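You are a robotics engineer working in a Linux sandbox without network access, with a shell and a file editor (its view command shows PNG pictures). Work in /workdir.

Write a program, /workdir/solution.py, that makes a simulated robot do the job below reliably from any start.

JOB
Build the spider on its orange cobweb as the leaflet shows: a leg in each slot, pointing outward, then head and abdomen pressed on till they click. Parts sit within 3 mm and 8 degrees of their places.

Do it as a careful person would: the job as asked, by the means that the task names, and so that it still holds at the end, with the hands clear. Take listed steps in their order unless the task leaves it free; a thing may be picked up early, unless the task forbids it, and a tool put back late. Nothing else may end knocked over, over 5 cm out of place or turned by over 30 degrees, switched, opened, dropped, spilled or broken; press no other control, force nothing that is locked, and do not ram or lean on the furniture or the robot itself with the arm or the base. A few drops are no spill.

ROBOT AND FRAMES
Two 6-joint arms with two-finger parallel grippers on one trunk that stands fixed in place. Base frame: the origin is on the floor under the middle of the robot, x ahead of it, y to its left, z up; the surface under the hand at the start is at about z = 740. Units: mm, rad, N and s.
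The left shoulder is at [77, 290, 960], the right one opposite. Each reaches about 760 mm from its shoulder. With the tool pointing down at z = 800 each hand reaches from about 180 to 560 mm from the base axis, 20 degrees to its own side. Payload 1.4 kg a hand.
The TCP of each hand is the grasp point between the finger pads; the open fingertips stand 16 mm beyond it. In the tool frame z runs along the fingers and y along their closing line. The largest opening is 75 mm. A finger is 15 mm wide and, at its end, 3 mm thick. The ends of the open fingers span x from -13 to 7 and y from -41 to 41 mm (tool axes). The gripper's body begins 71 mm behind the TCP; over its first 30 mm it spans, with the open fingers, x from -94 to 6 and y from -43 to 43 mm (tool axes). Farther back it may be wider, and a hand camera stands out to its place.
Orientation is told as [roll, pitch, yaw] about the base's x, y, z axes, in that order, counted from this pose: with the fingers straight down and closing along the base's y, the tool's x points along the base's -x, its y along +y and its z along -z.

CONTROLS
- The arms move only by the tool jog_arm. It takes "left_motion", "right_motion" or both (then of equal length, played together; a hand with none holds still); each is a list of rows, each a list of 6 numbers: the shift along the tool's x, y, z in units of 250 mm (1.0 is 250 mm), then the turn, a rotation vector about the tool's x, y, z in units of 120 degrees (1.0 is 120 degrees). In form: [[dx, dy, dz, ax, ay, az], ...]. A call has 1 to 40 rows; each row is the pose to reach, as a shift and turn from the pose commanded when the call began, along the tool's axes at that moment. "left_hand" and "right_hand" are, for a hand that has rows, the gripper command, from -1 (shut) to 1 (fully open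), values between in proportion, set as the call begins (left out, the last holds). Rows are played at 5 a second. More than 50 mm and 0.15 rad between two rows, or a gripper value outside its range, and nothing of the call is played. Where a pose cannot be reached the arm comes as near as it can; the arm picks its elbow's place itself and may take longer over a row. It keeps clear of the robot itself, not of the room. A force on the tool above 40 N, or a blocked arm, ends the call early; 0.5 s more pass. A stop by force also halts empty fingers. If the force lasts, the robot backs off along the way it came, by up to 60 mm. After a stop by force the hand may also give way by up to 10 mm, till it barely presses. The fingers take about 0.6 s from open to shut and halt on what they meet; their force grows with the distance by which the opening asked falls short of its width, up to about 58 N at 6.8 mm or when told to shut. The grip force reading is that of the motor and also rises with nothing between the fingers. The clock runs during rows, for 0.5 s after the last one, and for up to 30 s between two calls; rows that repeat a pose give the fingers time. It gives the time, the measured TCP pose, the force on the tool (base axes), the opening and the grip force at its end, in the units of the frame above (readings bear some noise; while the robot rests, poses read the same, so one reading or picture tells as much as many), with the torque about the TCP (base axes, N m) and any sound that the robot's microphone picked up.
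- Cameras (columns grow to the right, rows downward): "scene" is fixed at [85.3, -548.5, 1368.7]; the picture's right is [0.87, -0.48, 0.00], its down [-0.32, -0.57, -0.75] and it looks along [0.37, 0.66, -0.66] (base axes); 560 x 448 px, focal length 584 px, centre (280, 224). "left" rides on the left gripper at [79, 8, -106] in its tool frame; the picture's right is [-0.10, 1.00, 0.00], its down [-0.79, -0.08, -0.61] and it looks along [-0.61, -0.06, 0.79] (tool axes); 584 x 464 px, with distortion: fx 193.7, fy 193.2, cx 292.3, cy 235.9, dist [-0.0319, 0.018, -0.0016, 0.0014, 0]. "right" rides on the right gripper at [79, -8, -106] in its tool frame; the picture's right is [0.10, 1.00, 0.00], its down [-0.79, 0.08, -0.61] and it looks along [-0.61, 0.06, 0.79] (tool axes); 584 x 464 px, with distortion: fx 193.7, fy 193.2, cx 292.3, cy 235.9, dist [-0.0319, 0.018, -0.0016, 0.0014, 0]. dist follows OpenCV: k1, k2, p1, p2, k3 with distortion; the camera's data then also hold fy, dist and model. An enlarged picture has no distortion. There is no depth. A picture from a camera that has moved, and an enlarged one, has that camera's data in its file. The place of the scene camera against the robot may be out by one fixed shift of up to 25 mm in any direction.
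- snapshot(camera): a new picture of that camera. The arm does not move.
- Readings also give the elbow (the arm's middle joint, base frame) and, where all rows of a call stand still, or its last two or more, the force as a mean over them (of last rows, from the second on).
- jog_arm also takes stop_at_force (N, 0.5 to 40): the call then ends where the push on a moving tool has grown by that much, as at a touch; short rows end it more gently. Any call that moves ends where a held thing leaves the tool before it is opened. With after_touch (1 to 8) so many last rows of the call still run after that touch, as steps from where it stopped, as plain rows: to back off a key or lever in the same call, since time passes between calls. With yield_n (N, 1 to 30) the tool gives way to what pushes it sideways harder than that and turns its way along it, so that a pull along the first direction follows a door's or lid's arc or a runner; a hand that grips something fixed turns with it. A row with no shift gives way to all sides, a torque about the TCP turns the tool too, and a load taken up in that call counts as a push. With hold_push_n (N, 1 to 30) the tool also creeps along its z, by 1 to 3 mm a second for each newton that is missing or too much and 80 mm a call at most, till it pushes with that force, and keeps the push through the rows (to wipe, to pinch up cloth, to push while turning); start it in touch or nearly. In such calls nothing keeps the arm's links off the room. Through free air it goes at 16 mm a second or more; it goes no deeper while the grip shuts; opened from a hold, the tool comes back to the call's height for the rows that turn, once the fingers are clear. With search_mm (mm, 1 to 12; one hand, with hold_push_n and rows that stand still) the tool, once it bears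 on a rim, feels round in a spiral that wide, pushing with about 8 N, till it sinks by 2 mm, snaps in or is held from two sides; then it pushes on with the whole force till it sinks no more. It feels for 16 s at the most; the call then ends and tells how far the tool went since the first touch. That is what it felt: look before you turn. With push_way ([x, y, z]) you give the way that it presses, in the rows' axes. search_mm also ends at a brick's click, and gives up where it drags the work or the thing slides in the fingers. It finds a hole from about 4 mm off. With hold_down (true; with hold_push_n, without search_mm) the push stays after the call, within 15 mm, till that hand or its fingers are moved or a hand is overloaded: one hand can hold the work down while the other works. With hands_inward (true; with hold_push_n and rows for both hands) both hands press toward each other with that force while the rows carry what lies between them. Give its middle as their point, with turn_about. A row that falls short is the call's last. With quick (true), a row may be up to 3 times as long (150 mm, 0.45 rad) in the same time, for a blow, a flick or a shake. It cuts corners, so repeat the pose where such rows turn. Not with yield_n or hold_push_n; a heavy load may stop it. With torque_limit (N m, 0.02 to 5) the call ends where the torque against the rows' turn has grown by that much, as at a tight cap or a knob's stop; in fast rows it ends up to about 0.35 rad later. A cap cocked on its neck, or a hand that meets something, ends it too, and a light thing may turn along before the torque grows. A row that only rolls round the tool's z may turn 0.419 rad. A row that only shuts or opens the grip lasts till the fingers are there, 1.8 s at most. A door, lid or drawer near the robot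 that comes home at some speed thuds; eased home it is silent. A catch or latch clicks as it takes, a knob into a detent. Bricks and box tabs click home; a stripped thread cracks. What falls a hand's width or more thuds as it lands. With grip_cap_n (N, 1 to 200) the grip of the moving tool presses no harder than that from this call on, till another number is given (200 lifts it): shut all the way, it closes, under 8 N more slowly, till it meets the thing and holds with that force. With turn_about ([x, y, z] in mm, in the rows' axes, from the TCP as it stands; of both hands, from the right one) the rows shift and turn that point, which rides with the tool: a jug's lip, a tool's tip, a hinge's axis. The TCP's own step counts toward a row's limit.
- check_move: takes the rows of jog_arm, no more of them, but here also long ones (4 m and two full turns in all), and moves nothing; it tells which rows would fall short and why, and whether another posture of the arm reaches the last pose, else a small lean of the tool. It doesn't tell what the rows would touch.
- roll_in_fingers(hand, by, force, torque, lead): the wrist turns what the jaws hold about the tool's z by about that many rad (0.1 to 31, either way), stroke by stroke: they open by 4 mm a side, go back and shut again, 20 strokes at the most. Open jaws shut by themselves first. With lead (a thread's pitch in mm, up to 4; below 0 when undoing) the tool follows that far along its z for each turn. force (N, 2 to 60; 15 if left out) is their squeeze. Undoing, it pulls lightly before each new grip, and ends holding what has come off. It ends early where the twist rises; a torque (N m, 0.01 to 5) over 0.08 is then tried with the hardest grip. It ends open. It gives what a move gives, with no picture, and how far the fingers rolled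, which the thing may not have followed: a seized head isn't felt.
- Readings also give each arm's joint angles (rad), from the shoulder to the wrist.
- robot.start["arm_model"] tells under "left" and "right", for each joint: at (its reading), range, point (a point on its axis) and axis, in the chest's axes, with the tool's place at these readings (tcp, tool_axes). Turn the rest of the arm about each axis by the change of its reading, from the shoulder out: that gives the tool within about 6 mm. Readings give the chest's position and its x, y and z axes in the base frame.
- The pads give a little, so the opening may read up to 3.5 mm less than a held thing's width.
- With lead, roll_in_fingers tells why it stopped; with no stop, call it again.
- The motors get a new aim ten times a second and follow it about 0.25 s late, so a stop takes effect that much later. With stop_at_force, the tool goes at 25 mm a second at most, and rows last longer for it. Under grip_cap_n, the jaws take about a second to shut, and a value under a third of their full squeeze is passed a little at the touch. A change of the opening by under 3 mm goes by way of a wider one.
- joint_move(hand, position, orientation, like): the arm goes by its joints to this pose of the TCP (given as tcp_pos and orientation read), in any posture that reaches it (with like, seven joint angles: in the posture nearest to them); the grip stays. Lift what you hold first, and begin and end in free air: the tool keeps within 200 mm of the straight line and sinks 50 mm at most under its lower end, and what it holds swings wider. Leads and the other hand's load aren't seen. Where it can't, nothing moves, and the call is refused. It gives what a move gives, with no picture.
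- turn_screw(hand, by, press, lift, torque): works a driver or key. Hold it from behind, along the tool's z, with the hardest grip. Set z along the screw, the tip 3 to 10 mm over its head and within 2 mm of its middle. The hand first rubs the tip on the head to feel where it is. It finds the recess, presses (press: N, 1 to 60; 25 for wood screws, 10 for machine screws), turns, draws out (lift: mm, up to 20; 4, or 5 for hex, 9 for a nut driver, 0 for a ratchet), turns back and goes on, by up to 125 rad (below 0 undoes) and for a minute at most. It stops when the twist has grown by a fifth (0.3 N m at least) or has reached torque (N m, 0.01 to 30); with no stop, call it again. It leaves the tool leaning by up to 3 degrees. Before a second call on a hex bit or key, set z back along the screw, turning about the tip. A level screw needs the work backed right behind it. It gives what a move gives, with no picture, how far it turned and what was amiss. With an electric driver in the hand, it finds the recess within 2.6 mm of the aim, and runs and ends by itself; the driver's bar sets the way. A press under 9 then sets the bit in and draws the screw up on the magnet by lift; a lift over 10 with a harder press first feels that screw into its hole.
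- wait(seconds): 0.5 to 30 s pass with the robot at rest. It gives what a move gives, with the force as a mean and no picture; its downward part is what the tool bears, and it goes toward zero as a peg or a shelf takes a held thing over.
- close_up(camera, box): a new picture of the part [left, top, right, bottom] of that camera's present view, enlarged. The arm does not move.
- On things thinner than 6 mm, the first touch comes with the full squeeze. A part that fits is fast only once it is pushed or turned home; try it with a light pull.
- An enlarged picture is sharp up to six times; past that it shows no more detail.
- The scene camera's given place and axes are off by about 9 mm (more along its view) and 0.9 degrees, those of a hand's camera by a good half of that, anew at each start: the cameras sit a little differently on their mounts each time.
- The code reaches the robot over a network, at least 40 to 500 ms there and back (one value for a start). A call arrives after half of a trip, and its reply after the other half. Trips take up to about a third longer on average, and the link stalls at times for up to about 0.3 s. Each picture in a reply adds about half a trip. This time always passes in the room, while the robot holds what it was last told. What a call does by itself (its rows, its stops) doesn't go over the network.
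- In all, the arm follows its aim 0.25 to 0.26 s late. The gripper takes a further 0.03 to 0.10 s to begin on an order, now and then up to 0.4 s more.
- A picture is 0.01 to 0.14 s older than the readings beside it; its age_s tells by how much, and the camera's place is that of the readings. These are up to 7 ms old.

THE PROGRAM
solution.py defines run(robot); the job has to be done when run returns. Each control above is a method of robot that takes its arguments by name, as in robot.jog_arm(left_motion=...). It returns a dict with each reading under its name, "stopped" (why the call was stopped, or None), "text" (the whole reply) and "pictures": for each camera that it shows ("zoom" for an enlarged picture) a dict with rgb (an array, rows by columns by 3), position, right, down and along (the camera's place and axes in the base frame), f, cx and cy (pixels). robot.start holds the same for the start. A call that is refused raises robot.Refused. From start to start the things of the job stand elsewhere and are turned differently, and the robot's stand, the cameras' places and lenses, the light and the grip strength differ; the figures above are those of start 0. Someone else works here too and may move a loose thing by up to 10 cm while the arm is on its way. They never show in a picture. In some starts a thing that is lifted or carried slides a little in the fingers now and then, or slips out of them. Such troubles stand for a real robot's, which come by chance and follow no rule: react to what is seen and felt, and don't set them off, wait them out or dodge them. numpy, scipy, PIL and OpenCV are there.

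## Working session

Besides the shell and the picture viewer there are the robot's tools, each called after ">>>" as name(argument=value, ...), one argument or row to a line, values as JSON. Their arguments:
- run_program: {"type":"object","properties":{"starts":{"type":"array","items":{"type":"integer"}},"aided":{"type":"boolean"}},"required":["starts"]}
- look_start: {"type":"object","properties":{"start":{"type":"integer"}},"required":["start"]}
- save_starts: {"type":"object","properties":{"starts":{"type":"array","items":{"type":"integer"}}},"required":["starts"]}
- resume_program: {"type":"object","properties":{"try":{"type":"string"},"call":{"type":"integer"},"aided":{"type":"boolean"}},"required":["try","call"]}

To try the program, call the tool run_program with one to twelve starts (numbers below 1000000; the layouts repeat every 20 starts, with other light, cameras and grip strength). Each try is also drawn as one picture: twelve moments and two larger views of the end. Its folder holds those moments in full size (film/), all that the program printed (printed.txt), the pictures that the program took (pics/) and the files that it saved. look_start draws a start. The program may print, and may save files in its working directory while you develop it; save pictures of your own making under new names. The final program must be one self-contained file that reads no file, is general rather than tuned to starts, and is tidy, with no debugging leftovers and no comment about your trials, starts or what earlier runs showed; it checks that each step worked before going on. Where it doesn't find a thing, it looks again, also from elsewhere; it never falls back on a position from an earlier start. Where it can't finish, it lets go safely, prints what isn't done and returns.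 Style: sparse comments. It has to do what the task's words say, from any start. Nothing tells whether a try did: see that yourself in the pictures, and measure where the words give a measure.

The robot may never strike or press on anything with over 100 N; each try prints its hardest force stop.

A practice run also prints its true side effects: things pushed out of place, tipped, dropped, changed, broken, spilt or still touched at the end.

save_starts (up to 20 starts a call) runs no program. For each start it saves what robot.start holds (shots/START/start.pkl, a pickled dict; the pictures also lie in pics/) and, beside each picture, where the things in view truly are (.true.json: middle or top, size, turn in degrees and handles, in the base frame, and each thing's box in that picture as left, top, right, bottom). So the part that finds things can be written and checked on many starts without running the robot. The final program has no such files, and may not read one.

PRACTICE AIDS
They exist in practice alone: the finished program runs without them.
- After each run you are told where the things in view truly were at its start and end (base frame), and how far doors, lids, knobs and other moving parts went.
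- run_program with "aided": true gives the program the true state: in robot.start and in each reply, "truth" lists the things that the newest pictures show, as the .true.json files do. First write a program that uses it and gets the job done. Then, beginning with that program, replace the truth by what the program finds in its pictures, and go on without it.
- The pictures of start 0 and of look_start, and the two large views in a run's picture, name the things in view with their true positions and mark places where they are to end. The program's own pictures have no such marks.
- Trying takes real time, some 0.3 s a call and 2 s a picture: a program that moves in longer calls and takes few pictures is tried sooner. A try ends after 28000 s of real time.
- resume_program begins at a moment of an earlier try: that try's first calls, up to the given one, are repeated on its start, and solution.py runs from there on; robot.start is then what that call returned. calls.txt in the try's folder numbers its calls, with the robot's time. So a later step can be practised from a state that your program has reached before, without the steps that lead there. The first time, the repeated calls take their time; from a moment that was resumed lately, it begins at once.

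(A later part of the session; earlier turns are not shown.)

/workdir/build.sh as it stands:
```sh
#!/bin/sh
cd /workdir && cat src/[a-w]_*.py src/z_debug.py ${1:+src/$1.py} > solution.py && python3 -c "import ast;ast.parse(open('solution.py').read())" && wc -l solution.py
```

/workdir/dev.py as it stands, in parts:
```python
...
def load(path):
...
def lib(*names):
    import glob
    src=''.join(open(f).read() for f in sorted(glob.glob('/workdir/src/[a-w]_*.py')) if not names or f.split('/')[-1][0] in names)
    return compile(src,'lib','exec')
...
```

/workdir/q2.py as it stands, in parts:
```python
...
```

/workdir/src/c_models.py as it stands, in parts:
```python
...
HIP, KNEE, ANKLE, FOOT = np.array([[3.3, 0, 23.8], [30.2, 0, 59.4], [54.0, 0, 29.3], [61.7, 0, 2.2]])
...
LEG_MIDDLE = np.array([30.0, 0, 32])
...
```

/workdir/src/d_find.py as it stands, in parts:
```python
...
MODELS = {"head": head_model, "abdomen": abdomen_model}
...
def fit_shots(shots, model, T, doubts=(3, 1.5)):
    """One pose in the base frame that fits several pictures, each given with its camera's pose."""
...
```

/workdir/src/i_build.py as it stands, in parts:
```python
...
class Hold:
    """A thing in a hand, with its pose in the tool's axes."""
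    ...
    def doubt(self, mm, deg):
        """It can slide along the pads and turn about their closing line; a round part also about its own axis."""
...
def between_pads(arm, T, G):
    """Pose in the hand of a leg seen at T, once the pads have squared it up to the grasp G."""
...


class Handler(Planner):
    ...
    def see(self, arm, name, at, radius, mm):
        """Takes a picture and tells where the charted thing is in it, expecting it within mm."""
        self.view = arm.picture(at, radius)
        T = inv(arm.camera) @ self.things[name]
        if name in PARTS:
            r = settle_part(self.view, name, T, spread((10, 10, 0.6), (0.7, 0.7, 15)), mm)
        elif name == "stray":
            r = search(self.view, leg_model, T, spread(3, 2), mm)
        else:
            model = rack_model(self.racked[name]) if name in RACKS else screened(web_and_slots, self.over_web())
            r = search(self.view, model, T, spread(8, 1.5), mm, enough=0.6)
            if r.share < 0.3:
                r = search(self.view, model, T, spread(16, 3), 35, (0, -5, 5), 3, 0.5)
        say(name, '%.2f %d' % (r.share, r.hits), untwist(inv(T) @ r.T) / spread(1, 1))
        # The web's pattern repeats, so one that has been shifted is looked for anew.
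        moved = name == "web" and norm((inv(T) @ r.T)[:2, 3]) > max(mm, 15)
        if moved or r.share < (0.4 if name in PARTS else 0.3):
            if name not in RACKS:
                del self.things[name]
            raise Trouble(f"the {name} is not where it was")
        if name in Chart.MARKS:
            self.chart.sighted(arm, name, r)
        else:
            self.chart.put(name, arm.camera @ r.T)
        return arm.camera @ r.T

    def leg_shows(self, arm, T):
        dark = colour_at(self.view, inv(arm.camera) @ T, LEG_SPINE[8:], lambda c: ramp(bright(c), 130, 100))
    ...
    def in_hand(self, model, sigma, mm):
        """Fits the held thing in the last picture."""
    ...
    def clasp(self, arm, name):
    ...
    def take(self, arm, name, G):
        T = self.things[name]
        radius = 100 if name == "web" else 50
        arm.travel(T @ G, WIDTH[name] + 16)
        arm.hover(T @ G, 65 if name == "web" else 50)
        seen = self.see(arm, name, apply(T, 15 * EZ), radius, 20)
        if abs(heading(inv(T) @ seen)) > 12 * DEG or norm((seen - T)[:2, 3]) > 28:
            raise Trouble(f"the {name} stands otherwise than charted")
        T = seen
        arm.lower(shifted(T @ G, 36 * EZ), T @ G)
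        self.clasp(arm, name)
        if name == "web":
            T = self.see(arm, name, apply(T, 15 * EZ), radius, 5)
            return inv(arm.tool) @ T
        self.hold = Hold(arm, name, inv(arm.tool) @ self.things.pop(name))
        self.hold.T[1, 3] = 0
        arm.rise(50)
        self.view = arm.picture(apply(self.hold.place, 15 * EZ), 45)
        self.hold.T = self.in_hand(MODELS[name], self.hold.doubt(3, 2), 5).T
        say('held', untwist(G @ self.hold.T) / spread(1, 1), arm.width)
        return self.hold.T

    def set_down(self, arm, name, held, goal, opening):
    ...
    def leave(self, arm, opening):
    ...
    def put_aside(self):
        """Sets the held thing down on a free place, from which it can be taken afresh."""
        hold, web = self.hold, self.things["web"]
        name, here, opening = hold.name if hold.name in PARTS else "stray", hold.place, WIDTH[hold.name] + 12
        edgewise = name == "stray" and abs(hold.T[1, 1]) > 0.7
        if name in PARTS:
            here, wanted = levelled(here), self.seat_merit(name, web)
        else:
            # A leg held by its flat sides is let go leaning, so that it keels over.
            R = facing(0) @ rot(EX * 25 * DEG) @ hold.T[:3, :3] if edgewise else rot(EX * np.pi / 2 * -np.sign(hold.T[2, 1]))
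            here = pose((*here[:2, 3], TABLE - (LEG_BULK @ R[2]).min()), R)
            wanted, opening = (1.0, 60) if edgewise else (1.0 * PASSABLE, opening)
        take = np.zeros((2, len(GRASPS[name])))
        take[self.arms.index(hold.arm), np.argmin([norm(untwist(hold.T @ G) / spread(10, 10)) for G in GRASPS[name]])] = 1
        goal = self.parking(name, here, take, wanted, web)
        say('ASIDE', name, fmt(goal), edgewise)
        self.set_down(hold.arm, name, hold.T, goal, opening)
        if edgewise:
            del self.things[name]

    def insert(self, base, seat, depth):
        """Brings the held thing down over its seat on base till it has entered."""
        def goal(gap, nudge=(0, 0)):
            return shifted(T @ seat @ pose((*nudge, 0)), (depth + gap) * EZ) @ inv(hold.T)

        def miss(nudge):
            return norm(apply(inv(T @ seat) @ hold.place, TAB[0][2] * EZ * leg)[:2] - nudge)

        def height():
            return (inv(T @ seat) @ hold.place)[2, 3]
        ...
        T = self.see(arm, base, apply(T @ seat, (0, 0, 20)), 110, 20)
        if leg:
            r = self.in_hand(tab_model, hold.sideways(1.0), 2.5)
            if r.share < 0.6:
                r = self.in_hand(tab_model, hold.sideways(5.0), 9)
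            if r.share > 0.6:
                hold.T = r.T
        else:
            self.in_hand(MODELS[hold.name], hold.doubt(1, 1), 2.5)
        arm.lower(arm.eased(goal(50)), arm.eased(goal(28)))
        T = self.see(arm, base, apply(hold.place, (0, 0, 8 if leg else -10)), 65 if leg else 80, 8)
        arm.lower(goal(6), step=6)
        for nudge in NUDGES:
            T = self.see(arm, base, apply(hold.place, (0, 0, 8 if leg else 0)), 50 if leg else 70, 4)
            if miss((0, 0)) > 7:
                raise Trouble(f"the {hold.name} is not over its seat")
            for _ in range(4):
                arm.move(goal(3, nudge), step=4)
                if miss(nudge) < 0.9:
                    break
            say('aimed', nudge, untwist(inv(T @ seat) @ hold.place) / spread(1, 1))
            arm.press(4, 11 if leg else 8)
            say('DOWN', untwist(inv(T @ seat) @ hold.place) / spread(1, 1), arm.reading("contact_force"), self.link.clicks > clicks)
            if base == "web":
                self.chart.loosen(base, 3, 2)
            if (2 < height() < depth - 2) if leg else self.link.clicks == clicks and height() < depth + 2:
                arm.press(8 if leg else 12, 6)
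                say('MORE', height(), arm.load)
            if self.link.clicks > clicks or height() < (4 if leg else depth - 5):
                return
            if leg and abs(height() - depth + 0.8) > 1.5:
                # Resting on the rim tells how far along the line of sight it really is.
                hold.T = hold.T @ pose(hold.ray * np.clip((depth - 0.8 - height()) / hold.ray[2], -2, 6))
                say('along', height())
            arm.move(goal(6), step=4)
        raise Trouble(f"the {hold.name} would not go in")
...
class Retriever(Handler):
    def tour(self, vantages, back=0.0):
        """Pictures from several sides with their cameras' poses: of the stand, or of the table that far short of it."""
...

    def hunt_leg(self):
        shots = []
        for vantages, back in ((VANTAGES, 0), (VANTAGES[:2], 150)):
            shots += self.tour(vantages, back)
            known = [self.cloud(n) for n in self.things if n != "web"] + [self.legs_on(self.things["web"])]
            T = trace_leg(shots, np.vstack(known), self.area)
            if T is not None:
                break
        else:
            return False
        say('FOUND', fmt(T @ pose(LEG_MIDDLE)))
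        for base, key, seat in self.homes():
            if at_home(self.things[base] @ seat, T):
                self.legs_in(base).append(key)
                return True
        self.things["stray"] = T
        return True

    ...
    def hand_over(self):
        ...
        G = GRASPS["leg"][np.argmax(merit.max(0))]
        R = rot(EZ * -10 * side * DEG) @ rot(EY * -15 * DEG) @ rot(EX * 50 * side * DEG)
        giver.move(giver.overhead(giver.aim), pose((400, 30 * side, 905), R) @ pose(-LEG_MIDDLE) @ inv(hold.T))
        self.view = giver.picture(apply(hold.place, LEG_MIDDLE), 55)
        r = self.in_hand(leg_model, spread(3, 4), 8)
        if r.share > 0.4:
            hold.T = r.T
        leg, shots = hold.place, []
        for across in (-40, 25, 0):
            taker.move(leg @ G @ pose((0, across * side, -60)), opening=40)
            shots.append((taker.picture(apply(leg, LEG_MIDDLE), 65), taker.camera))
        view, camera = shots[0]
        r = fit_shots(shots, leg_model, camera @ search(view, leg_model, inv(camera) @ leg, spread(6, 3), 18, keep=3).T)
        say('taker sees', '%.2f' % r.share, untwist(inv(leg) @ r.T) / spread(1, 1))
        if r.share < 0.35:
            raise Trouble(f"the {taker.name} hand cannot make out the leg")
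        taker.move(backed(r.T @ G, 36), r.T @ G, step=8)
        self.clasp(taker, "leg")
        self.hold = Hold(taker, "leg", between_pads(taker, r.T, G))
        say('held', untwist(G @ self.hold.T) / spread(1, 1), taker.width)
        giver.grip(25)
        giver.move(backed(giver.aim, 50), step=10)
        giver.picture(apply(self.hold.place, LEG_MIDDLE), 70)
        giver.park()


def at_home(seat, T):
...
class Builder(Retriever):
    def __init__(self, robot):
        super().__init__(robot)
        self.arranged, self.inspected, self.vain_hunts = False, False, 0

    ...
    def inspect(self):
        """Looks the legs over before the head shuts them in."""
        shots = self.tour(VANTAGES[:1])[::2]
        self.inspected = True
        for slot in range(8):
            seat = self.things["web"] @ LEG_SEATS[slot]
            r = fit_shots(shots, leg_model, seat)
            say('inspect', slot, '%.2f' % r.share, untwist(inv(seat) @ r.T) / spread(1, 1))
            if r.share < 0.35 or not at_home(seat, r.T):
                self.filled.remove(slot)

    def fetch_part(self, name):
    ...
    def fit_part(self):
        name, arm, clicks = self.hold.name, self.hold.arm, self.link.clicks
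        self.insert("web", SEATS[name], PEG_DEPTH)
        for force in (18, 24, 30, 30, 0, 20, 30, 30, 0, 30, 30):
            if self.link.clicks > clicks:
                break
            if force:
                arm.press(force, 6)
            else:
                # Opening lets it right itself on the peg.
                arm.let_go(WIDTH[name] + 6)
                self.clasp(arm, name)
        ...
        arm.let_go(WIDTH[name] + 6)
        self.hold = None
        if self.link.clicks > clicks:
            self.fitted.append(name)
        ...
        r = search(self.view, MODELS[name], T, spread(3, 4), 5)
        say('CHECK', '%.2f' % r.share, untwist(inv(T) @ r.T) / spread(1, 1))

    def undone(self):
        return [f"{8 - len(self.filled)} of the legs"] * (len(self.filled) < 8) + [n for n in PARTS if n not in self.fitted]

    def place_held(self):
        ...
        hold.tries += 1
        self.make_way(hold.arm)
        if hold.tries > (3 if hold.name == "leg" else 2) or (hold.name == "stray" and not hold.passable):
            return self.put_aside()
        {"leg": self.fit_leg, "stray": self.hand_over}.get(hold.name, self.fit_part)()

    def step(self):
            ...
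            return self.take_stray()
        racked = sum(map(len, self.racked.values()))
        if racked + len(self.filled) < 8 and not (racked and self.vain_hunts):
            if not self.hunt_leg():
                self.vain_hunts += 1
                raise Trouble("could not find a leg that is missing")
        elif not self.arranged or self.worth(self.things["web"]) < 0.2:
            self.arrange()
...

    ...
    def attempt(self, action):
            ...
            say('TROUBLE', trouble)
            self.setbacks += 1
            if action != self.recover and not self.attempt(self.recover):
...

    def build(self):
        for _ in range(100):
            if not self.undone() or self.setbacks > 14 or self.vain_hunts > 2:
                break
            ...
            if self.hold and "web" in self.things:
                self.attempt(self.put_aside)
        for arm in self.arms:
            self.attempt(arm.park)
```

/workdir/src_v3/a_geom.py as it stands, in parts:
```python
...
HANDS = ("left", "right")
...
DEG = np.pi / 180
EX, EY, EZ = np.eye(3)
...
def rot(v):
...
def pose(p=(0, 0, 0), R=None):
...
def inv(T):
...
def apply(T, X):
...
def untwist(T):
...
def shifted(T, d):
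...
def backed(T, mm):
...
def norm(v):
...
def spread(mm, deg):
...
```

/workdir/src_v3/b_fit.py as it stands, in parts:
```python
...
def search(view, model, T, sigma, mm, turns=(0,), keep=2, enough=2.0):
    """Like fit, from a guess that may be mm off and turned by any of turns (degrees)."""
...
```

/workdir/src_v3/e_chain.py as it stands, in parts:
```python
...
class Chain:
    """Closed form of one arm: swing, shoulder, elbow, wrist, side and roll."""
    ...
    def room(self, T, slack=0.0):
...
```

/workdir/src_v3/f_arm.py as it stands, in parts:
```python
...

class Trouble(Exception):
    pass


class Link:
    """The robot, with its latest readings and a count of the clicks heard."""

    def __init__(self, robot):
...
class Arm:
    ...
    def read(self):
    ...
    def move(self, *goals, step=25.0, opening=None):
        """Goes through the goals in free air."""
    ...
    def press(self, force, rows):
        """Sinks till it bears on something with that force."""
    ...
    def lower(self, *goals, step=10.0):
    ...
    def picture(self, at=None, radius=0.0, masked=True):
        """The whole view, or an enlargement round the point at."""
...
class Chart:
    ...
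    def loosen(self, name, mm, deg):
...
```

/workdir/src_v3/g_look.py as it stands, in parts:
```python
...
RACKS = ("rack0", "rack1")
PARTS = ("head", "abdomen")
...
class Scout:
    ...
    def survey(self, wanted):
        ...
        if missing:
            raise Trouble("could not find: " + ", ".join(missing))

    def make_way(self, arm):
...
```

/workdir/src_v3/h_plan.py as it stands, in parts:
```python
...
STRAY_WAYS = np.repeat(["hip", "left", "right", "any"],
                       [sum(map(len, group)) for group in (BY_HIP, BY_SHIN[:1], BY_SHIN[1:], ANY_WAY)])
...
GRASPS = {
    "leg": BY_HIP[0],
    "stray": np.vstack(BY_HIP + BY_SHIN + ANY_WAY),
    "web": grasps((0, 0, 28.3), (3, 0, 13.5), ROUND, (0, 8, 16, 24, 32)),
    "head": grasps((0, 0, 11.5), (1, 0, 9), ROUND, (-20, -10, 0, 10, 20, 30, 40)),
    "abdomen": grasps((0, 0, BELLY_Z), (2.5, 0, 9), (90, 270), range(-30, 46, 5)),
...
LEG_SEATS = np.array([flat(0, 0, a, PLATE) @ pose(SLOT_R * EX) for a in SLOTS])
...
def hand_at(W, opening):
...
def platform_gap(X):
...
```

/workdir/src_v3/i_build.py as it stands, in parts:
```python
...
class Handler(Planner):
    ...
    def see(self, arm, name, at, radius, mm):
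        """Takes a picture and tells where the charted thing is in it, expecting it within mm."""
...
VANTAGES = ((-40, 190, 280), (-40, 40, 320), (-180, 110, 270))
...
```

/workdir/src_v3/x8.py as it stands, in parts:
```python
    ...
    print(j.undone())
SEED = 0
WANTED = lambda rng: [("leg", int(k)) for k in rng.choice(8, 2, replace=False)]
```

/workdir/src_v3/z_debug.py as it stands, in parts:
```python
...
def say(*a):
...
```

```bash
cd /workdir; grep -A3 -B8 "#93 TROUBLE" runs/016_start30/said.txt | cut -c1-250; python3 q2.py runs/016_start30 88 94 | cut -c1-260; grep -B8 -A2 "#30 TROUBLE" runs/016_start34/said.txt | cut -c1-250;  python3 q2.py runs/016_start34 26 31| cut -c1-260; for d in runs/018* runs/021* runs/022_start[124]; do echo $d $(grep "in hand" $d/said.txt | tr -d '[]' | awk '{d=sqrt($6*$6+$7*$7+$8*$8); printf "%.1f/%s ", d,$4}'); done
```

```text
#84 web 0.52 190 [ 0.81  0.51 -0.04 -0.64 -0.71  0.28]
#84 leg shows 31 0.9863738
#84 CHECK 0.64 [ 0.95 -0.05 -7.07 -1.14  0.47  0.26]
#84 LEG left -63.0 2 0.97 5
#88 rack0 0.87 404 [ 0.88 -5.24  0.16  0.17 -0.28  0.13]
#88 leg shows 31 1.0
#91 rack0 0.83 182 [ 0.6  -0.68 -0.78  0.37 -0.39 -0.08]
#91 held [ 0.89 -0.04 -1.53 -0.09 -0.23 -0.13] 6.9
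#93 TROUBLE the left arm was stopped: stopped in row 29 (left hand): the held thing left the tool; the commanded pose is now the measured one
#93 DROPPED leg
#97 LEG left -21.0 2 0.97 5
#100 rack0 0.87 360 [ 0.83  3.11 -0.08  0.27 -0.1  -0.02]
88 close_up left
89 l 7 t204 [ 4. -1. 51. -0. -0. -0.] p [568.1 116.1 794.9] f [-3.8  1.8  2. ] w 25.8
90 l 4 t206 [ 0.  0.  0.  0.  0. -0.] p [568.2 116.  794.4] f [ 5.4 -0.9  2.6] w 6.9
91 close_up left
92 l 6 t208 [ -2.  -2. -26.   0.   0.  -0.] p [568.2 115.9 818.1] f [-5.7  2.5 -0.6] w 6.9
93 l 40 t215 [ 156.   90.  -93.  -19.    6. -148.] p [475.3  26.5 885.2] f [ 1.6 -1.2  0.4] w 0.0 stopped in row 29 (left hand): the held thing left the tool; the commanded pose is now the measured one
94 l 2 t216 [-0.  0. -0.  0.  0.  0.] p [474.5  27.5 883.4] f [ 6.1 -5.   1.4] w 0.0
#16 rack1 0.79 377 [-1.71 -2.61 -2.06 -0.02 -0.69  0.06]
#18 web 0.99 526 [-4.57 -3.    3.92  0.21  0.66  0.01]
#21 rack0 0.77 362 [-3.39  1.25 -0.32  0.21 -0.74 -0.24]
#23 web 0.99 544 [ 2.61 -1.18  2.28  0.18 -0.45 -0.24]
#23 web(498.4 49.1 0.0 y-89.5 t0.0) rack0(499.2 172.1 0.0 y89.6 t0.0) rack1(497.3 -110.9 0.0 y-90.4 t0.0) head(363.8 141.0 0.0 y-89.0 t0.0) abdomen(326.8 -60.8 0.0 y-98.5 t0.0)
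#23 CARRY web left (498.4 49.1 0.0 y-89.5 t0.0) (438.4 29.1 0.0 y0.5 t0.0) 0
#26 web 0.98 527 [ 0.34 -0.11  0.25 -0.21 -0.34  0.04]
#29 web 0.97 438 [ 0.18  0.15 -0.41 -0.19 -0.27  0.01]
#30 TROUBLE the left arm was stopped: stopped in row 9 (left hand): the held thing left the tool; the commanded pose is now the measured one
#34 CARRY web left (498.4 49.1 0.0 y-89.5 t0.0) (438.4 29.1 0.0 y0.5 t0.0) 0
#37 web 0.87 469 [  4.81 -17.65   0.16   0.05  -0.18  -2.42]
26 close_up left
27 l 8 t72 [ 1. -0. 65. -0. -0.  0.] p [497.7  46.8 787. ] f [-0.5 -0.9  2. ] w 49.9
28 l 4 t74 [ 0. -0. -0. -0.  0. -0.] p [497.5  47.5 786.3] f [ 0.1 -1.1  1.9] w 32.7
29 close_up left
30 l 17 t77 [-54. -26.  -8.   0.   0. -90.] p [479.   37.7 794.8] f [ 7.2 -5.3  1.5] w 15.6 stopped in row 9 (left hand): the held thing left the tool; the commanded pose is now the measured one
31 l 2 t78 [-0.  0. -0.  0.  0.  0.] p [479.   38.  794.8] f [ 7.  -5.3  1. ] w 15.6
runs/018_start16 0.8/0.91 0.0/0.76 0.4/0.87 0.1/0.91 0.2/0.77 0.4/0.83 0.1/0.90 0.1/0.91 0.2/0.91 0.1/0.91 0.5/0.84 0.1/0.67 0.1/0.87 0.3/0.72 0.0/0.84 0.2/0.78 0.9/0.61 1.2/0.90 1.3/0.81 0.5/0.50 1.8/0.74 0.4/0.63 0.4/0.62
runs/018_start18 0.2/0.83 0.1/0.83 0.7/0.85 0.1/0.87 1.8/0.67 0.0/0.82 0.6/0.85 0.1/0.75 0.2/0.67 0.0/0.63 0.2/0.63 0.0/0.84 1.1/0.66 0.1/0.52 0.1/0.85 0.1/0.73 2.9/0.68 0.2/0.80 0.2/0.63 0.7/0.86 1.7/0.87 0.5/0.74 0.3/0.83
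runs/018_start19 0.2/0.90 0.1/0.94 0.2/0.88 0.1/0.86 1.2/0.84 0.0/0.81 0.1/0.88 0.0/0.83 0.3/0.90 0.2/0.79 0.1/0.76 0.1/0.88 0.2/0.92 0.1/0.89 0.1/0.83 0.1/0.88 0.6/0.80 0.7/0.79 0.2/0.60 1.5/0.77 3.1/0.75 0.4/0.80 0.1/0.89
runs/018_start21 0.4/0.90 0.1/0.69 0.3/0.88 0.1/0.82 0.3/0.74 0.1/0.84 0.2/0.88 0.1/0.69 0.3/0.65 0.3/0.61 0.2/0.73 0.1/0.57 1.0/0.79 0.0/0.72 0.8/0.73 0.2/0.72 2.3/0.71 1.8/0.76 0.2/0.80 0.3/0.68 1.6/0.80 0.5/0.79 0.8/0.85
runs/018_start25 0.1/0.85 0.3/0.83 0.6/0.96 0.1/0.84 0.1/0.91 0.1/0.88 0.4/0.88 0.1/0.81 0.8/0.91 0.0/0.85 0.7/0.94 0.1/0.70 0.1/0.96 0.1/0.92 1.8/0.97 0.2/0.69 1.4/0.79 0.7/0.87 0.2/0.65 4.1/0.82 0.5/0.59 0.8/0.75
runs/018_start34 0.2/0.94 0.0/0.91 0.4/0.85 0.1/0.71 0.5/0.79 0.3/0.77 0.5/0.79 0.1/0.71 0.7/0.73 0.0/0.64 0.3/0.82 0.0/0.80 0.5/0.83 0.1/0.78 0.2/0.94 0.1/0.89 6.2/0.47 0.8/0.62 2.4/0.52
runs/021_start0 0.2/0.97 0.1/0.93 0.1/0.94 0.2/0.91 0.2/0.80 0.2/0.73 0.3/0.64 0.2/0.96 1.5/0.73 1.0/0.78 1.2/0.88 2.3/0.82 0.9/0.80
runs/021_start3 0.5/0.89 0.2/0.92 0.4/0.70 0.4/0.78 0.7/0.95 0.2/0.83 0.7/0.92 0.1/0.94 1.9/0.92 0.6/0.79 2.2/0.71 1.7/0.74
runs/022_start1 0.6/0.73 0.4/0.74 0.2/0.91 0.9/0.80 0.4/0.67 0.6/0.78 0.6/0.68 1.6/0.79 0.2/0.78 1.5/0.92 1.0/0.69 0.2/0.75 2.0/0.66 6.1/0.50 1.5/0.70 0.6/0.88 1.9/0.67 0.9/0.55 0.8/0.47 2.8/0.71 0.4/0.75
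runs/022_start2 0.4/0.97 0.3/0.82 0.1/0.93 0.4/0.80 0.2/0.62 0.5/0.60 0.5/0.60 0.2/0.92 2.7/0.80 0.1/0.96 1.5/0.68 1.6/0.84 0.6/0.92 3.3/0.62 2.6/0.83 0.3/0.98
runs/022_start4 1.6/0.69 1.8/0.82 0.3/0.92 0.4/0.91 0.2/0.78 0.2/0.62 0.1/0.63 3.0/0.88 0.0/0.86 1.1/0.78 0.3/0.80 2.1/0.79 0.4/0.78 2.8/0.79 0.4/0.81 0.3/0.83 0.1/0.82 0.4/0.82 0.5/0.81 1.4/0.82
```

```bash
cd /workdir; cat > ed.py <<'E'
def sub(f,a,b):
    f='/workdir/src/'+{'a':'a_geom','b':'b_fit','c':'c_models','d':'d_find','e':'e_chain','f':'f_arm','g':'g_look','h':'h_plan','i':'i_build'}.get(f,f)+'.py'
    s=open(f).read(); assert s.count(a)==1,(f,s.count(a),a); open(f,'w').write(s.replace(a,b))
E
python3 - <<'E'
from ed import sub
sub('i',"""            r = search(self.view, model, T, spread(8, 1.5), mm, enough=0.6)
            if r.share < 0.3:
                r = search(self.view, model, T, spread(16, 3), 35, (0, -5, 5), 3, 0.5)""","""            r = search(self.view, model, T, spread(8, 1.5), mm, enough=0.7)
            if r.share < 0.4:
                r = search(self.view, model, T, spread(16, 3), 35, (0, -5, 5), 3, 0.6)""")
sub('i',"if moved or r.share < (0.4 if name in PARTS else 0.3):","if moved or r.share < (0.3 if name in RACKS else 0.4):")
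sub('i',"""        arm.lower(shifted(T @ G, 36 * EZ), T @ G)
        self.clasp(arm, name)
        if name == "web":
            T = self.see(arm, name, apply(T, 15 * EZ), radius, 5)
            return inv(arm.tool) @ T
        self.hold = Hold(arm, name, inv(arm.tool) @ self.things.pop(name))
""","""        del self.things[name]
        arm.lower(shifted(T @ G, 36 * EZ), T @ G)
        self.clasp(arm, name)
        if name == "web":
            self.things[name] = T
            T = self.see(arm, name, apply(T, 15 * EZ), radius, 5)
            return inv(arm.tool) @ T
        self.hold = Hold(arm, name, inv(arm.tool) @ T)
""")
sub('i',"""        self.set_down(hold.arm, name, hold.T, goal, opening)
""","""        self.make_way(hold.arm)
        self.set_down(hold.arm, name, hold.T, goal, opening)
""")
sub('i',"""        else:
            self.in_hand(MODELS[hold.name], hold.doubt(1, 1), 2.5)
""","""        else:
            r = self.in_hand(MODELS[hold.name], hold.doubt(3, 3), 6)
            if r.share > 0.5 and norm(untwist(inv(hold.T) @ r.T) / spread(2.5, 5)) > 1:
                hold.T = r.T
""")
sub('i',"""            if base == "web":
                self.chart.loosen(base, 3, 2)
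""","""            if base == "web":
                self.chart.loosen(base, 3, 2)
            if height() > depth + 8:
                raise Trouble(f"something is in the way of the {hold.name}")
""")
sub('i',"""            shots += self.tour(vantages, back)
            known""","""            shots += self.tour(vantages, back)
            if not back:
                self.count_legs(shots[::2])
                if not self.lost():
                    return True
            known""")
sub('i',"""    def hunt_leg(self):
""","""    def count_legs(self, shots):
        self.filled = []
        for slot, seat in enumerate(self.things["web"] @ LEG_SEATS):
            r = fit_shots(shots, leg_model, seat, (0.7,))
            say('inspect', slot, '%.2f' % r.share, untwist(inv(seat) @ r.T) / spread(1, 1))
            if r.share > 0.38 and at_home(seat, r.T):
                self.filled.append(slot)

    def lost(self):
        return max(0, 8 - len(self.filled) - sum(map(len, self.racked.values())))

    def hunt_leg(self):
""")
sub('i',"""        shots = self.tour(VANTAGES[:1])[::2]
        self.inspected = True
        for slot in range(8):
            seat = self.things["web"] @ LEG_SEATS[slot]
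            r = fit_shots(shots, leg_model, seat)
            say('inspect', slot, '%.2f' % r.share, untwist(inv(seat) @ r.T) / spread(1, 1))
            if r.share < 0.35 or not at_home(seat, r.T):
                self.filled.remove(slot)
""","""        self.count_legs(self.tour(VANTAGES[:1])[::2])
        self.inspected = True
""")
sub('i',"""        for across in (-40, 25, 0):
            taker.move(leg @ G @ pose((0, across * side, -60)), opening=40)
            shots.append((taker.picture(apply(leg, LEG_MIDDLE), 65), taker.camera))
        view, camera = shots[0]
        r = fit_shots(shots, leg_model, camera @ search(view, leg_model, inv(camera) @ leg, spread(6, 3), 18, keep=3).T)
        say('taker sees', '%.2f' % r.share, untwist(inv(leg) @ r.T) / spread(1, 1))
        if r.share < 0.35:
            raise Trouble(f"the {taker.name} hand cannot make out the leg")
        taker.move(backed(r.T @ G, 36), r.T @ G, step=8)
        self.clasp(taker, "leg")
        self.hold = Hold(taker, "leg", between_pads(taker, r.T, G))
""","""        for across in (-105, 0):
            taker.move(leg @ G @ pose((0, across * side, -60)), opening=40)
            shots.append((taker.picture(apply(leg, LEG_MIDDLE), 65), taker.camera))
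        view, camera = shots[0]
        T = camera @ search(view, leg_model, inv(camera) @ leg, spread(2, 1), 10, keep=3).T
        r = fit_shots(shots, leg_model, T, (1.5, 0.7))
        say('taker sees', '%.2f' % r.share, untwist(inv(leg) @ r.T) / spread(1, 1))
        if r.share > 0.35 and norm(apply(inv(leg) @ r.T, HIP) - HIP) < 10:
            leg = r.T
        taker.move(backed(leg @ G, 36), leg @ G, step=8)
        self.clasp(taker, "leg")
        self.hold = Hold(taker, "leg", between_pads(taker, leg, G))
""")
sub('i',"self.arranged, self.inspected, self.vain_hunts = False, False, 0","self.arranged, self.inspected, self.unfound = False, False, 0")
sub('i',"""        racked = sum(map(len, self.racked.values()))
        if racked + len(self.filled) < 8 and not (racked and self.vain_hunts):
            if not self.hunt_leg():
                self.vain_hunts += 1
                raise Trouble("could not find a leg that is missing")
""","""        racked = any(self.racked.values())
        if self.lost() > self.unfound * racked:
            self.unfound = 0 if self.hunt_leg() else self.lost()
            if self.unfound:
                raise Lost("could not find a leg that is missing")
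""")
sub('i',"self.setbacks += 1","self.setbacks += trouble.weight")
sub('i',"if not self.undone() or self.setbacks > 14 or self.vain_hunts > 2:","if not self.undone() or self.setbacks > 18:")
sub('i',"""                self.attempt(self.put_aside)
        for arm""","""                self.attempt(self.put_aside)
        if self.hold:
            self.attempt(self.lay_down)
        for arm""")
sub('i',"""    def insert(self, base, seat, depth):
""","""    def lay_down(self):
        arm = self.hold.arm
        for _ in range(6):
            arm.press(4, 20)
            if arm.load > 3.5:
                break
        self.leave(arm, 60)

    def insert(self, base, seat, depth):
""")
sub('i',"""        say('CHECK', '%.2f' % r.share, untwist(inv(T) @ r.T) / spread(1, 1))
""","""        say('CHECK', '%.2f' % r.share, untwist(inv(T) @ r.T) / spread(1, 1))
        if r.share < 0.25:
            self.fitted.remove(name)
            raise Trouble(f"the {name} did not stay on the stand")
""")
sub('f',"""class Trouble(Exception):
    pass
""","""class Trouble(Exception):
    weight = 1


class Lost(Trouble):
    weight = 4
""")
sub('g','raise Trouble("could not find: "','raise Lost("could not find: "')
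E
cat > v7.py <<'E'
import pickle,numpy as np
from dev import *
exec(lib())
st=pickle.load(open('shots/0/start.pkl','rb'))
ch={n:Chain(st['arm_model'][n],np.array(st['chest position'],float)) for n in HANDS}
for side,t in((1,'right'),(-1,'left')):
    R = rot(EZ * -10 * side * DEG) @ rot(EY * -15 * DEG) @ rot(EX * 50 * side * DEG)
    leg=pose((400, 30 * side, 905), R) @ pose(-LEG_MIDDLE)
    for ac in(-105,0):
        W=leg@GRASPS['leg']@pose((0,ac*side,-60))
        print(t,ac,ch[t].room(W),np.array([hand_at(W,40)[...,2].min(),platform_gap(hand_at(W,40)).min()]),W[4,:3,3])
E
python3 v7.py; sed -i 's/^SEED = 0/SEED = 1/' src/x8.py; ./build.sh x8
```

```text
right -105 [0.72 0.74 0.77 0.81 0.71 0.59 0.48 0.38 0.29 0.22] [824.28  -3.93] [364.94 -89.91 867.3 ]
right 0 [0.76 0.81 0.87 0.93 0.9  0.79 0.69 0.61 0.53 0.46] [901.97  41.97] [356.15 -19.83 944.99]
left -105 [0.72 0.74 0.77 0.81 0.71 0.59 0.48 0.38 0.29 0.22] [824.28  -3.93] [364.94  89.91 867.3 ]
left 0 [0.76 0.81 0.87 0.93 0.9  0.79 0.69 0.61 0.53 0.46] [901.97  41.97] [356.15  19.83 944.99]
2071 solution.py
```

```bash
cd /workdir; sed -i 's/pose((400, 30 \* side, 905), R)/pose((415, 30 * side, 915), R)/' v7.py src/i_build.py; cat >> v7.py <<'E'
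    g='left' if t=='right' else 'right'
    print(g,ch[g].room(leg@GRASPS['stray'][STRAY_WAYS==g]))
E
python3 v7.py; ./build.sh x8
```

```text
right -105 [0.72 0.74 0.77 0.81 0.79 0.67 0.55 0.45 0.36 0.28] [834.28  11.07] [379.94 -89.91 877.3 ]
right 0 [0.74 0.8  0.86 0.92 0.98 0.87 0.77 0.68 0.59 0.52] [911.97  51.97] [371.15 -19.83 954.99]
left [0.51 0.69 0.62 0.55]
left -105 [0.72 0.74 0.77 0.81 0.79 0.67 0.55 0.45 0.36 0.28] [834.28  11.07] [379.94  89.91 877.3 ]
left 0 [0.74 0.8  0.86 0.92 0.98 0.87 0.77 0.68 0.59 0.52] [911.97  51.97] [371.15  19.83 954.99]
right [0.51 0.69 0.62 0.55]
2071 solution.py
```

>>> run_program(
  starts=[4,5,6,7,8,9],
)

```text
start 4: the program ran to its end; ended at 1138 s after 411 calls; force stops 0; side effects: sp leg2 on the floor; picture: runs/023_start4/film.png
truly, at the start (base frame, mm): cobweb stand middle [519.0, -22.0, 760.0], turned -86.0 degrees; spider leg middle [438.0, 154.0, 772.0], turned 90.0 degrees; spider leg middle [480.0, 154.0, 772.0], turned 90.0 degrees; spider leg middle [522.0, 154.0, 772.0], turned 90.0 degrees; spider leg middle [564.0, 154.0, 772.0], turned 90.0 degrees; spider leg middle [438.0, -190.0, 772.0], turned -90.0 degrees; spider leg middle [480.0, -190.0, 772.0], turned -90.0 degrees; spider leg middle [522.0, -190.0, 772.0], turned -90.0 degrees; spider leg middle [564.0, -190.0, 772.0], turned -90.0 degrees; spider head middle [373.0, 24.0, 753.0], turned -95.0 degrees; spider abdomen middle [352.0, -88.0, 761.0], turned -47.0 degrees; pelvis middle [366.0, -458.0, 753.0], turned -80.0 degrees; ribcage middle [371.0, -358.0, 765.0], turned -98.0 degrees; grinning skull middle [452.0, -428.0, 773.0], turned -105.0 degrees; backbone middle [451.0, -338.0, 758.0], turned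 -70.0 degrees; graveyard plinth middle [501.0, -593.0, 771.0], turned -90.0 degrees
truly, at the end (base frame, mm): cobweb stand middle [460.0, -5.0, 760.0], turned -85.0 degrees; spider leg middle [420.0, -44.0, 776.0], turned -136.0 degrees; spider leg middle [477.0, -57.0, 776.0], turned -72.0 degrees; spider leg middle [469.0, 49.0, 776.0], turned 80.0 degrees; spider leg middle [415.0, 27.0, 776.0], turned 144.0 degrees; spider leg middle [439.0, 46.0, 776.0], turned 112.0 degrees; spider leg middle [496.0, 36.0, 776.0], turned 48.0 degrees; spider leg middle [502.0, -40.0, 776.0], turned -39.0 degrees; spider head middle [351.0, 157.0, 754.0], turned -94.0 degrees; spider abdomen middle [358.0, -201.0, 761.0], turned -47.0 degrees; ribcage middle [371.0, -358.0, 765.0], turned -98.0 degrees; pelvis middle [366.0, -458.0, 753.0], turned -80.0 degrees; grinning skull middle [452.0, -428.0, 773.0], turned -105.0 degrees; backbone middle [451.0, -338.0, 758.0], turned -70.0 degrees; leg bone middle [564.0, -369.0, 767.0], turned 180.0 degrees; leg bone middle [564.0, -331.0, 767.0], turned 180.0 degrees
Setback: the abdomen stands otherwise than charted
let fall leg
Setback: injected
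let fall leg
Setback: injected
Setback: could not find a leg that is missing
Setback: could not find a leg that is missing
Setback: could not find a leg that is missing
Setback: could not find a leg that is missing
['1 of the legs', 'head', 'abdomen']
calls 411 pics 151 cpu 505

start 5: the program ran to its end; ended at 704 s after 368 calls; force stops 0; side effects: none; picture: runs/023_start5/film.png
truly, at the start (base frame, mm): cobweb stand middle [423.0, 80.0, 760.0], turned 87.0 degrees; spider leg middle [388.0, 254.0, 772.0], turned 90.0 degrees; spider leg middle [430.0, 254.0, 772.0], turned 90.0 degrees; spider leg middle [472.0, 254.0, 772.0], turned 90.0 degrees; spider leg middle [514.0, 254.0, 772.0], turned 90.0 degrees; spider leg middle [388.0, -90.0, 772.0], turned -90.0 degrees; spider leg middle [430.0, -90.0, 772.0], turned -90.0 degrees; spider leg middle [472.0, -90.0, 772.0], turned -90.0 degrees; spider leg middle [514.0, -90.0, 772.0], turned -90.0 degrees; spider head middle [293.0, 250.0, 753.0], turned -29.0 degrees; spider abdomen middle [301.0, -103.0, 761.0], turned -32.0 degrees; ribcage middle [321.0, -258.0, 765.0], turned -98.0 degrees; backbone middle [401.0, -238.0, 758.0], turned -70.0 degrees; leg bone middle [514.0, -231.0, 767.0], turned 180.0 degrees; grinning skull middle [402.0, -328.0, 773.0], turned -105.0 degrees; leg bone middle [514.0, -269.0, 767.0], turned 180.0 degrees
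truly, at the end (base frame, mm): cobweb stand middle [329.0, 62.0, 760.0], turned 72.0 degrees; spider leg middle [333.0, 117.0, 776.0], turned 87.0 degrees; spider leg middle [361.0, 107.0, 776.0], turned 54.0 degrees; spider leg middle [380.0, 83.0, 776.0], turned 22.0 degrees; spider leg middle [329.0, 7.0, 776.0], turned -90.0 degrees; spider leg middle [280.0, 38.0, 776.0], turned -154.0 degrees; spider leg middle [300.0, 16.0, 776.0], turned -122.0 degrees; spider leg middle [358.0, 16.0, 776.0], turned -58.0 degrees; spider leg middle [303.0, 110.0, 776.0], turned 118.0 degrees; spider head middle [329.0, 62.0, 785.0], turned 72.0 degrees; spider abdomen middle [265.0, 83.0, 777.0], turned 72.0 degrees; pelvis middle [316.0, -358.0, 753.0], turned -80.0 degrees; ribcage middle [321.0, -258.0, 765.0], turned -98.0 degrees; grinning skull middle [402.0, -328.0, 773.0], turned -105.0 degrees; backbone middle [401.0, -238.0, 758.0], turned -70.0 degrees; graveyard plinth middle [451.0, -493.0, 771.0], turned -90.0 degrees
let fall leg
Setback: injected
let fall leg
Setback: injected
[]
calls 368 pics 117 cpu 68

start 6: the program ran to its end; ended at 1011 s after 483 calls; force stops 0; side effects: none; picture: runs/023_start6/film.png
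truly, at the start (base frame, mm): cobweb stand middle [502.0, -20.0, 760.0], turned -87.0 degrees; spider leg middle [438.0, 154.0, 772.0], turned 90.0 degrees; spider leg middle [480.0, 154.0, 772.0], turned 90.0 degrees; spider leg middle [522.0, 154.0, 772.0], turned 90.0 degrees; spider leg middle [564.0, 154.0, 772.0], turned 90.0 degrees; spider leg middle [438.0, -190.0, 772.0], turned -90.0 degrees; spider leg middle [480.0, -190.0, 772.0], turned -90.0 degrees; spider leg middle [522.0, -190.0, 772.0], turned -90.0 degrees; spider leg middle [564.0, -190.0, 772.0], turned -90.0 degrees; spider head middle [336.0, -21.0, 753.0], turned -61.0 degrees; spider abdomen middle [357.0, 156.0, 761.0], turned -131.0 degrees; pelvis middle [366.0, -458.0, 753.0], turned -80.0 degrees; ribcage middle [371.0, -358.0, 765.0], turned -98.0 degrees; grinning skull middle [452.0, -428.0, 773.0], turned -105.0 degrees; backbone middle [451.0, -338.0, 758.0], turned -70.0 degrees; graveyard plinth middle [501.0, -593.0, 771.0], turned -90.0 degrees
truly, at the end (base frame, mm): cobweb stand middle [420.0, 16.0, 760.0], turned -88.0 degrees; spider leg middle [459.0, 55.0, 776.0], turned 46.0 degrees; spider leg middle [379.0, -21.0, 776.0], turned -138.0 degrees; spider leg middle [405.0, -37.0, 776.0], turned -106.0 degrees; spider leg middle [432.0, 69.0, 776.0], turned 77.0 degrees; spider leg middle [378.0, 50.0, 776.0], turned 141.0 degrees; spider leg middle [402.0, 67.0, 776.0], turned 109.0 degrees; spider leg middle [435.0, -37.0, 776.0], turned -74.0 degrees; spider leg middle [461.0, -22.0, 776.0], turned -42.0 degrees; spider head middle [420.0, 16.0, 785.0], turned -88.0 degrees; spider abdomen middle [487.0, 17.0, 777.0], turned -89.0 degrees; ribcage middle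 [371.0, -358.0, 765.0], turned -98.0 degrees; pelvis middle [366.0, -458.0, 753.0], turned -80.0 degrees; grinning skull middle [452.0, -428.0, 773.0], turned -105.0 degrees; backbone middle [451.0, -338.0, 758.0], turned -70.0 degrees; leg bone middle [564.0, -369.0, 767.0], turned 180.0 degrees
let fall leg
Setback: injected
let fall leg
Setback: injected
Setback: the leg would not go in
Setback: something is in the way of the leg
Setback: the grip on the stray reads 0 mm
Setback: the grip on the stray reads 0 mm
Setback: the head is not where it was
[]
calls 483 pics 158 cpu 92

start 7: the program ran to its end; ended at 900 s after 429 calls; force stops 0; side effects: none; picture: runs/023_start7/film.png
truly, at the start (base frame, mm): cobweb stand middle [525.0, -34.0, 760.0], turned 91.0 degrees; spider leg middle [438.0, 154.0, 772.0], turned 90.0 degrees; spider leg middle [480.0, 154.0, 772.0], turned 90.0 degrees; spider leg middle [522.0, 154.0, 772.0], turned 90.0 degrees; spider leg middle [564.0, 154.0, 772.0], turned 90.0 degrees; spider leg middle [438.0, -190.0, 772.0], turned -90.0 degrees; spider leg middle [480.0, -190.0, 772.0], turned -90.0 degrees; spider leg middle [522.0, -190.0, 772.0], turned -90.0 degrees; spider leg middle [564.0, -190.0, 772.0], turned -90.0 degrees; spider head middle [315.0, 35.0, 753.0], turned 124.0 degrees; spider abdomen middle [329.0, -79.0, 761.0], turned -38.0 degrees; ribcage middle [371.0, -358.0, 765.0], turned -98.0 degrees; backbone middle [451.0, -338.0, 758.0], turned -70.0 degrees; grinning skull middle [452.0, -428.0, 773.0], turned -105.0 degrees; leg bone middle [564.0, -331.0, 767.0], turned 180.0 degrees; pelvis middle [366.0, -458.0, 753.0], turned -80.0 degrees
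truly, at the end (base frame, mm): cobweb stand middle [459.0, -3.0, 760.0], turned 91.0 degrees; spider leg middle [420.0, -42.0, 776.0], turned -135.0 degrees; spider leg middle [500.0, 33.0, 776.0], turned 42.0 degrees; spider leg middle [446.0, -57.0, 776.0], turned -103.0 degrees; spider leg middle [474.0, 49.0, 776.0], turned 74.0 degrees; spider leg middle [501.0, -38.0, 776.0], turned -39.0 degrees; spider leg middle [444.0, 50.0, 776.0], turned 105.0 degrees; spider leg middle [419.0, 35.0, 776.0], turned 136.0 degrees; spider leg middle [476.0, -55.0, 776.0], turned -71.0 degrees; spider head middle [459.0, -3.0, 785.0], turned 90.0 degrees; spider abdomen middle [392.0, -4.0, 777.0], turned 91.0 degrees; ribcage middle [371.0, -358.0, 765.0], turned -98.0 degrees; pelvis middle [366.0, -458.0, 753.0], turned -80.0 degrees; grinning skull middle [452.0, -428.0, 773.0], turned -105.0 degrees; backbone middle [451.0, -338.0, 758.0], turned -70.0 degrees; leg bone middle [564.0, -369.0, 767.0], turned 180.0 degrees
let fall leg
Setback: injected
let fall leg
Setback: injected
Setback: the grip on the stray reads 0 mm
[]
calls 429 pics 146 cpu 97

start 8: the program ran to its end; ended at 1577 s after 671 calls; force stops 0; side effects: none; picture: runs/023_start8/film.png
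truly, at the start (base frame, mm): cobweb stand middle [550.0, 30.0, 760.0], turned 1.0 degrees; spider leg middle [438.0, 204.0, 772.0], turned 90.0 degrees; spider leg middle [480.0, 204.0, 772.0], turned 90.0 degrees; spider leg middle [522.0, 204.0, 772.0], turned 90.0 degrees; spider leg middle [564.0, 204.0, 772.0], turned 90.0 degrees; spider leg middle [438.0, -140.0, 772.0], turned -90.0 degrees; spider leg middle [480.0, -140.0, 772.0], turned -90.0 degrees; spider leg middle [522.0, -140.0, 772.0], turned -90.0 degrees; spider leg middle [564.0, -140.0, 772.0], turned -90.0 degrees; spider head middle [329.0, -214.0, 753.0], turned 174.0 degrees; spider abdomen middle [378.0, 30.0, 761.0], turned 116.0 degrees; pelvis middle [366.0, -408.0, 753.0], turned -80.0 degrees; ribcage middle [371.0, -308.0, 765.0], turned -98.0 degrees; grinning skull middle [452.0, -378.0, 773.0], turned -105.0 degrees; backbone middle [451.0, -288.0, 758.0], turned -70.0 degrees; graveyard plinth middle [501.0, -543.0, 771.0], turned -90.0 degrees
truly, at the end (base frame, mm): cobweb stand middle [424.0, 44.0, 760.0], turned -75.0 degrees; spider leg middle [602.0, 62.0, 744.0], turned 21.0 degrees; spider leg middle [451.0, -4.0, 776.0], turned -61.0 degrees; spider leg middle [421.0, -11.0, 776.0], turned -93.0 degrees; spider leg middle [452.0, 91.0, 776.0], turned 59.0 degrees; spider leg middle [374.0, 67.0, 776.0], turned 155.0 degrees; spider leg middle [394.0, 90.0, 776.0], turned 123.0 degrees; spider leg middle [423.0, 98.0, 776.0], turned 91.0 degrees; spider leg middle [393.0, -1.0, 776.0], turned -125.0 degrees; spider head middle [329.0, -214.0, 753.0], turned 174.0 degrees; spider abdomen middle [331.0, 156.0, 761.0], turned 138.0 degrees; pelvis middle [366.0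, -408.0, 753.0], turned -80.0 degrees; ribcage middle [371.0, -308.0, 765.0], turned -98.0 degrees; grinning skull middle [452.0, -378.0, 773.0], turned -105.0 degrees; backbone middle [451.0, -288.0, 758.0], turned -70.0 degrees; graveyard plinth middle [501.0, -543.0, 771.0], turned -90.0 degrees
let fall leg
Setback: injected
Setback: the grip on the stray reads 0 mm
let fall leg
Setback: injected
Setback: the grip on the stray reads 0 mm
Setback: the grip on the stray reads 0 mm
Setback: the left arm fell short: out of reach
Setback: the web is not where it was
Setback: something is in the way of the leg
Setback: the left arm fell short: out of reach
Setback: the grip on the stray reads 0 mm
Setback: found no way to take the fallen leg
Setback: found no way to take the fallen leg
Setback: found no way to take the fallen leg
Setback: found no way to take the fallen leg
Setback: found no way to take the fallen leg
Setback: found no way to take the fallen leg
Setback: found no way to take the fallen leg
Setback: found no way to take the fallen leg
Setback: found no way to take the fallen leg
['1 of the legs', 'head', 'abdomen']
calls 671 pics 274 cpu 281

start 9: the program ran to its end; ended at 1131 s after 564 calls; force stops 0; side effects: none; picture: runs/023_start9/film.png
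truly, at the start (base frame, mm): cobweb stand middle [490.0, -26.0, 760.0], turned -86.0 degrees; spider leg middle [438.0, 154.0, 772.0], turned 90.0 degrees; spider leg middle [480.0, 154.0, 772.0], turned 90.0 degrees; spider leg middle [522.0, 154.0, 772.0], turned 90.0 degrees; spider leg middle [564.0, 154.0, 772.0], turned 90.0 degrees; spider leg middle [438.0, -190.0, 772.0], turned -90.0 degrees; spider leg middle [480.0, -190.0, 772.0], turned -90.0 degrees; spider leg middle [522.0, -190.0, 772.0], turned -90.0 degrees; spider leg middle [564.0, -190.0, 772.0], turned -90.0 degrees; spider head middle [332.0, 80.0, 753.0], turned -114.0 degrees; spider abdomen middle [320.0, -13.0, 761.0], turned -134.0 degrees; pelvis middle [366.0, -458.0, 753.0], turned -80.0 degrees; grinning skull middle [452.0, -428.0, 773.0], turned -105.0 degrees; ribcage middle [371.0, -358.0, 765.0], turned -98.0 degrees; graveyard plinth middle [501.0, -593.0, 771.0], turned -90.0 degrees; backbone middle [451.0, -338.0, 758.0], turned -70.0 degrees
truly, at the end (base frame, mm): cobweb stand middle [440.0, -18.0, 760.0], turned -101.0 degrees; spider leg middle [414.0, -66.0, 776.0], turned -119.0 degrees; spider leg middle [486.0, 13.0, 776.0], turned 33.0 degrees; spider leg middle [393.0, -44.0, 776.0], turned -151.0 degrees; spider leg middle [464.0, 32.0, 776.0], turned 65.0 degrees; spider leg middle [405.0, 24.0, 776.0], turned 130.0 degrees; spider leg middle [433.0, 37.0, 776.0], turned 98.0 degrees; spider leg middle [472.0, -62.0, 776.0], turned -55.0 degrees; spider leg middle [443.0, -73.0, 776.0], turned -87.0 degrees; spider head middle [440.0, -18.0, 785.0], turned -101.0 degrees; spider abdomen middle [506.0, -30.0, 777.0], turned -101.0 degrees; ribcage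 middle [371.0, -358.0, 765.0], turned -98.0 degrees; pelvis middle [366.0, -458.0, 753.0], turned -80.0 degrees; grinning skull middle [452.0, -428.0, 773.0], turned -105.0 degrees; backbone middle [451.0, -338.0, 758.0], turned -70.0 degrees; leg bone middle [564.0, -369.0, 767.0], turned 180.0 degrees
let fall leg
Setback: injected
Setback: the right arm fell short: out of reach
Setback: the leg would not go in
Setback: the leg would not go in
Setback: the leg would not go in
let fall leg
Setback: injected
[]
calls 564 pics 180 cpu 98
```

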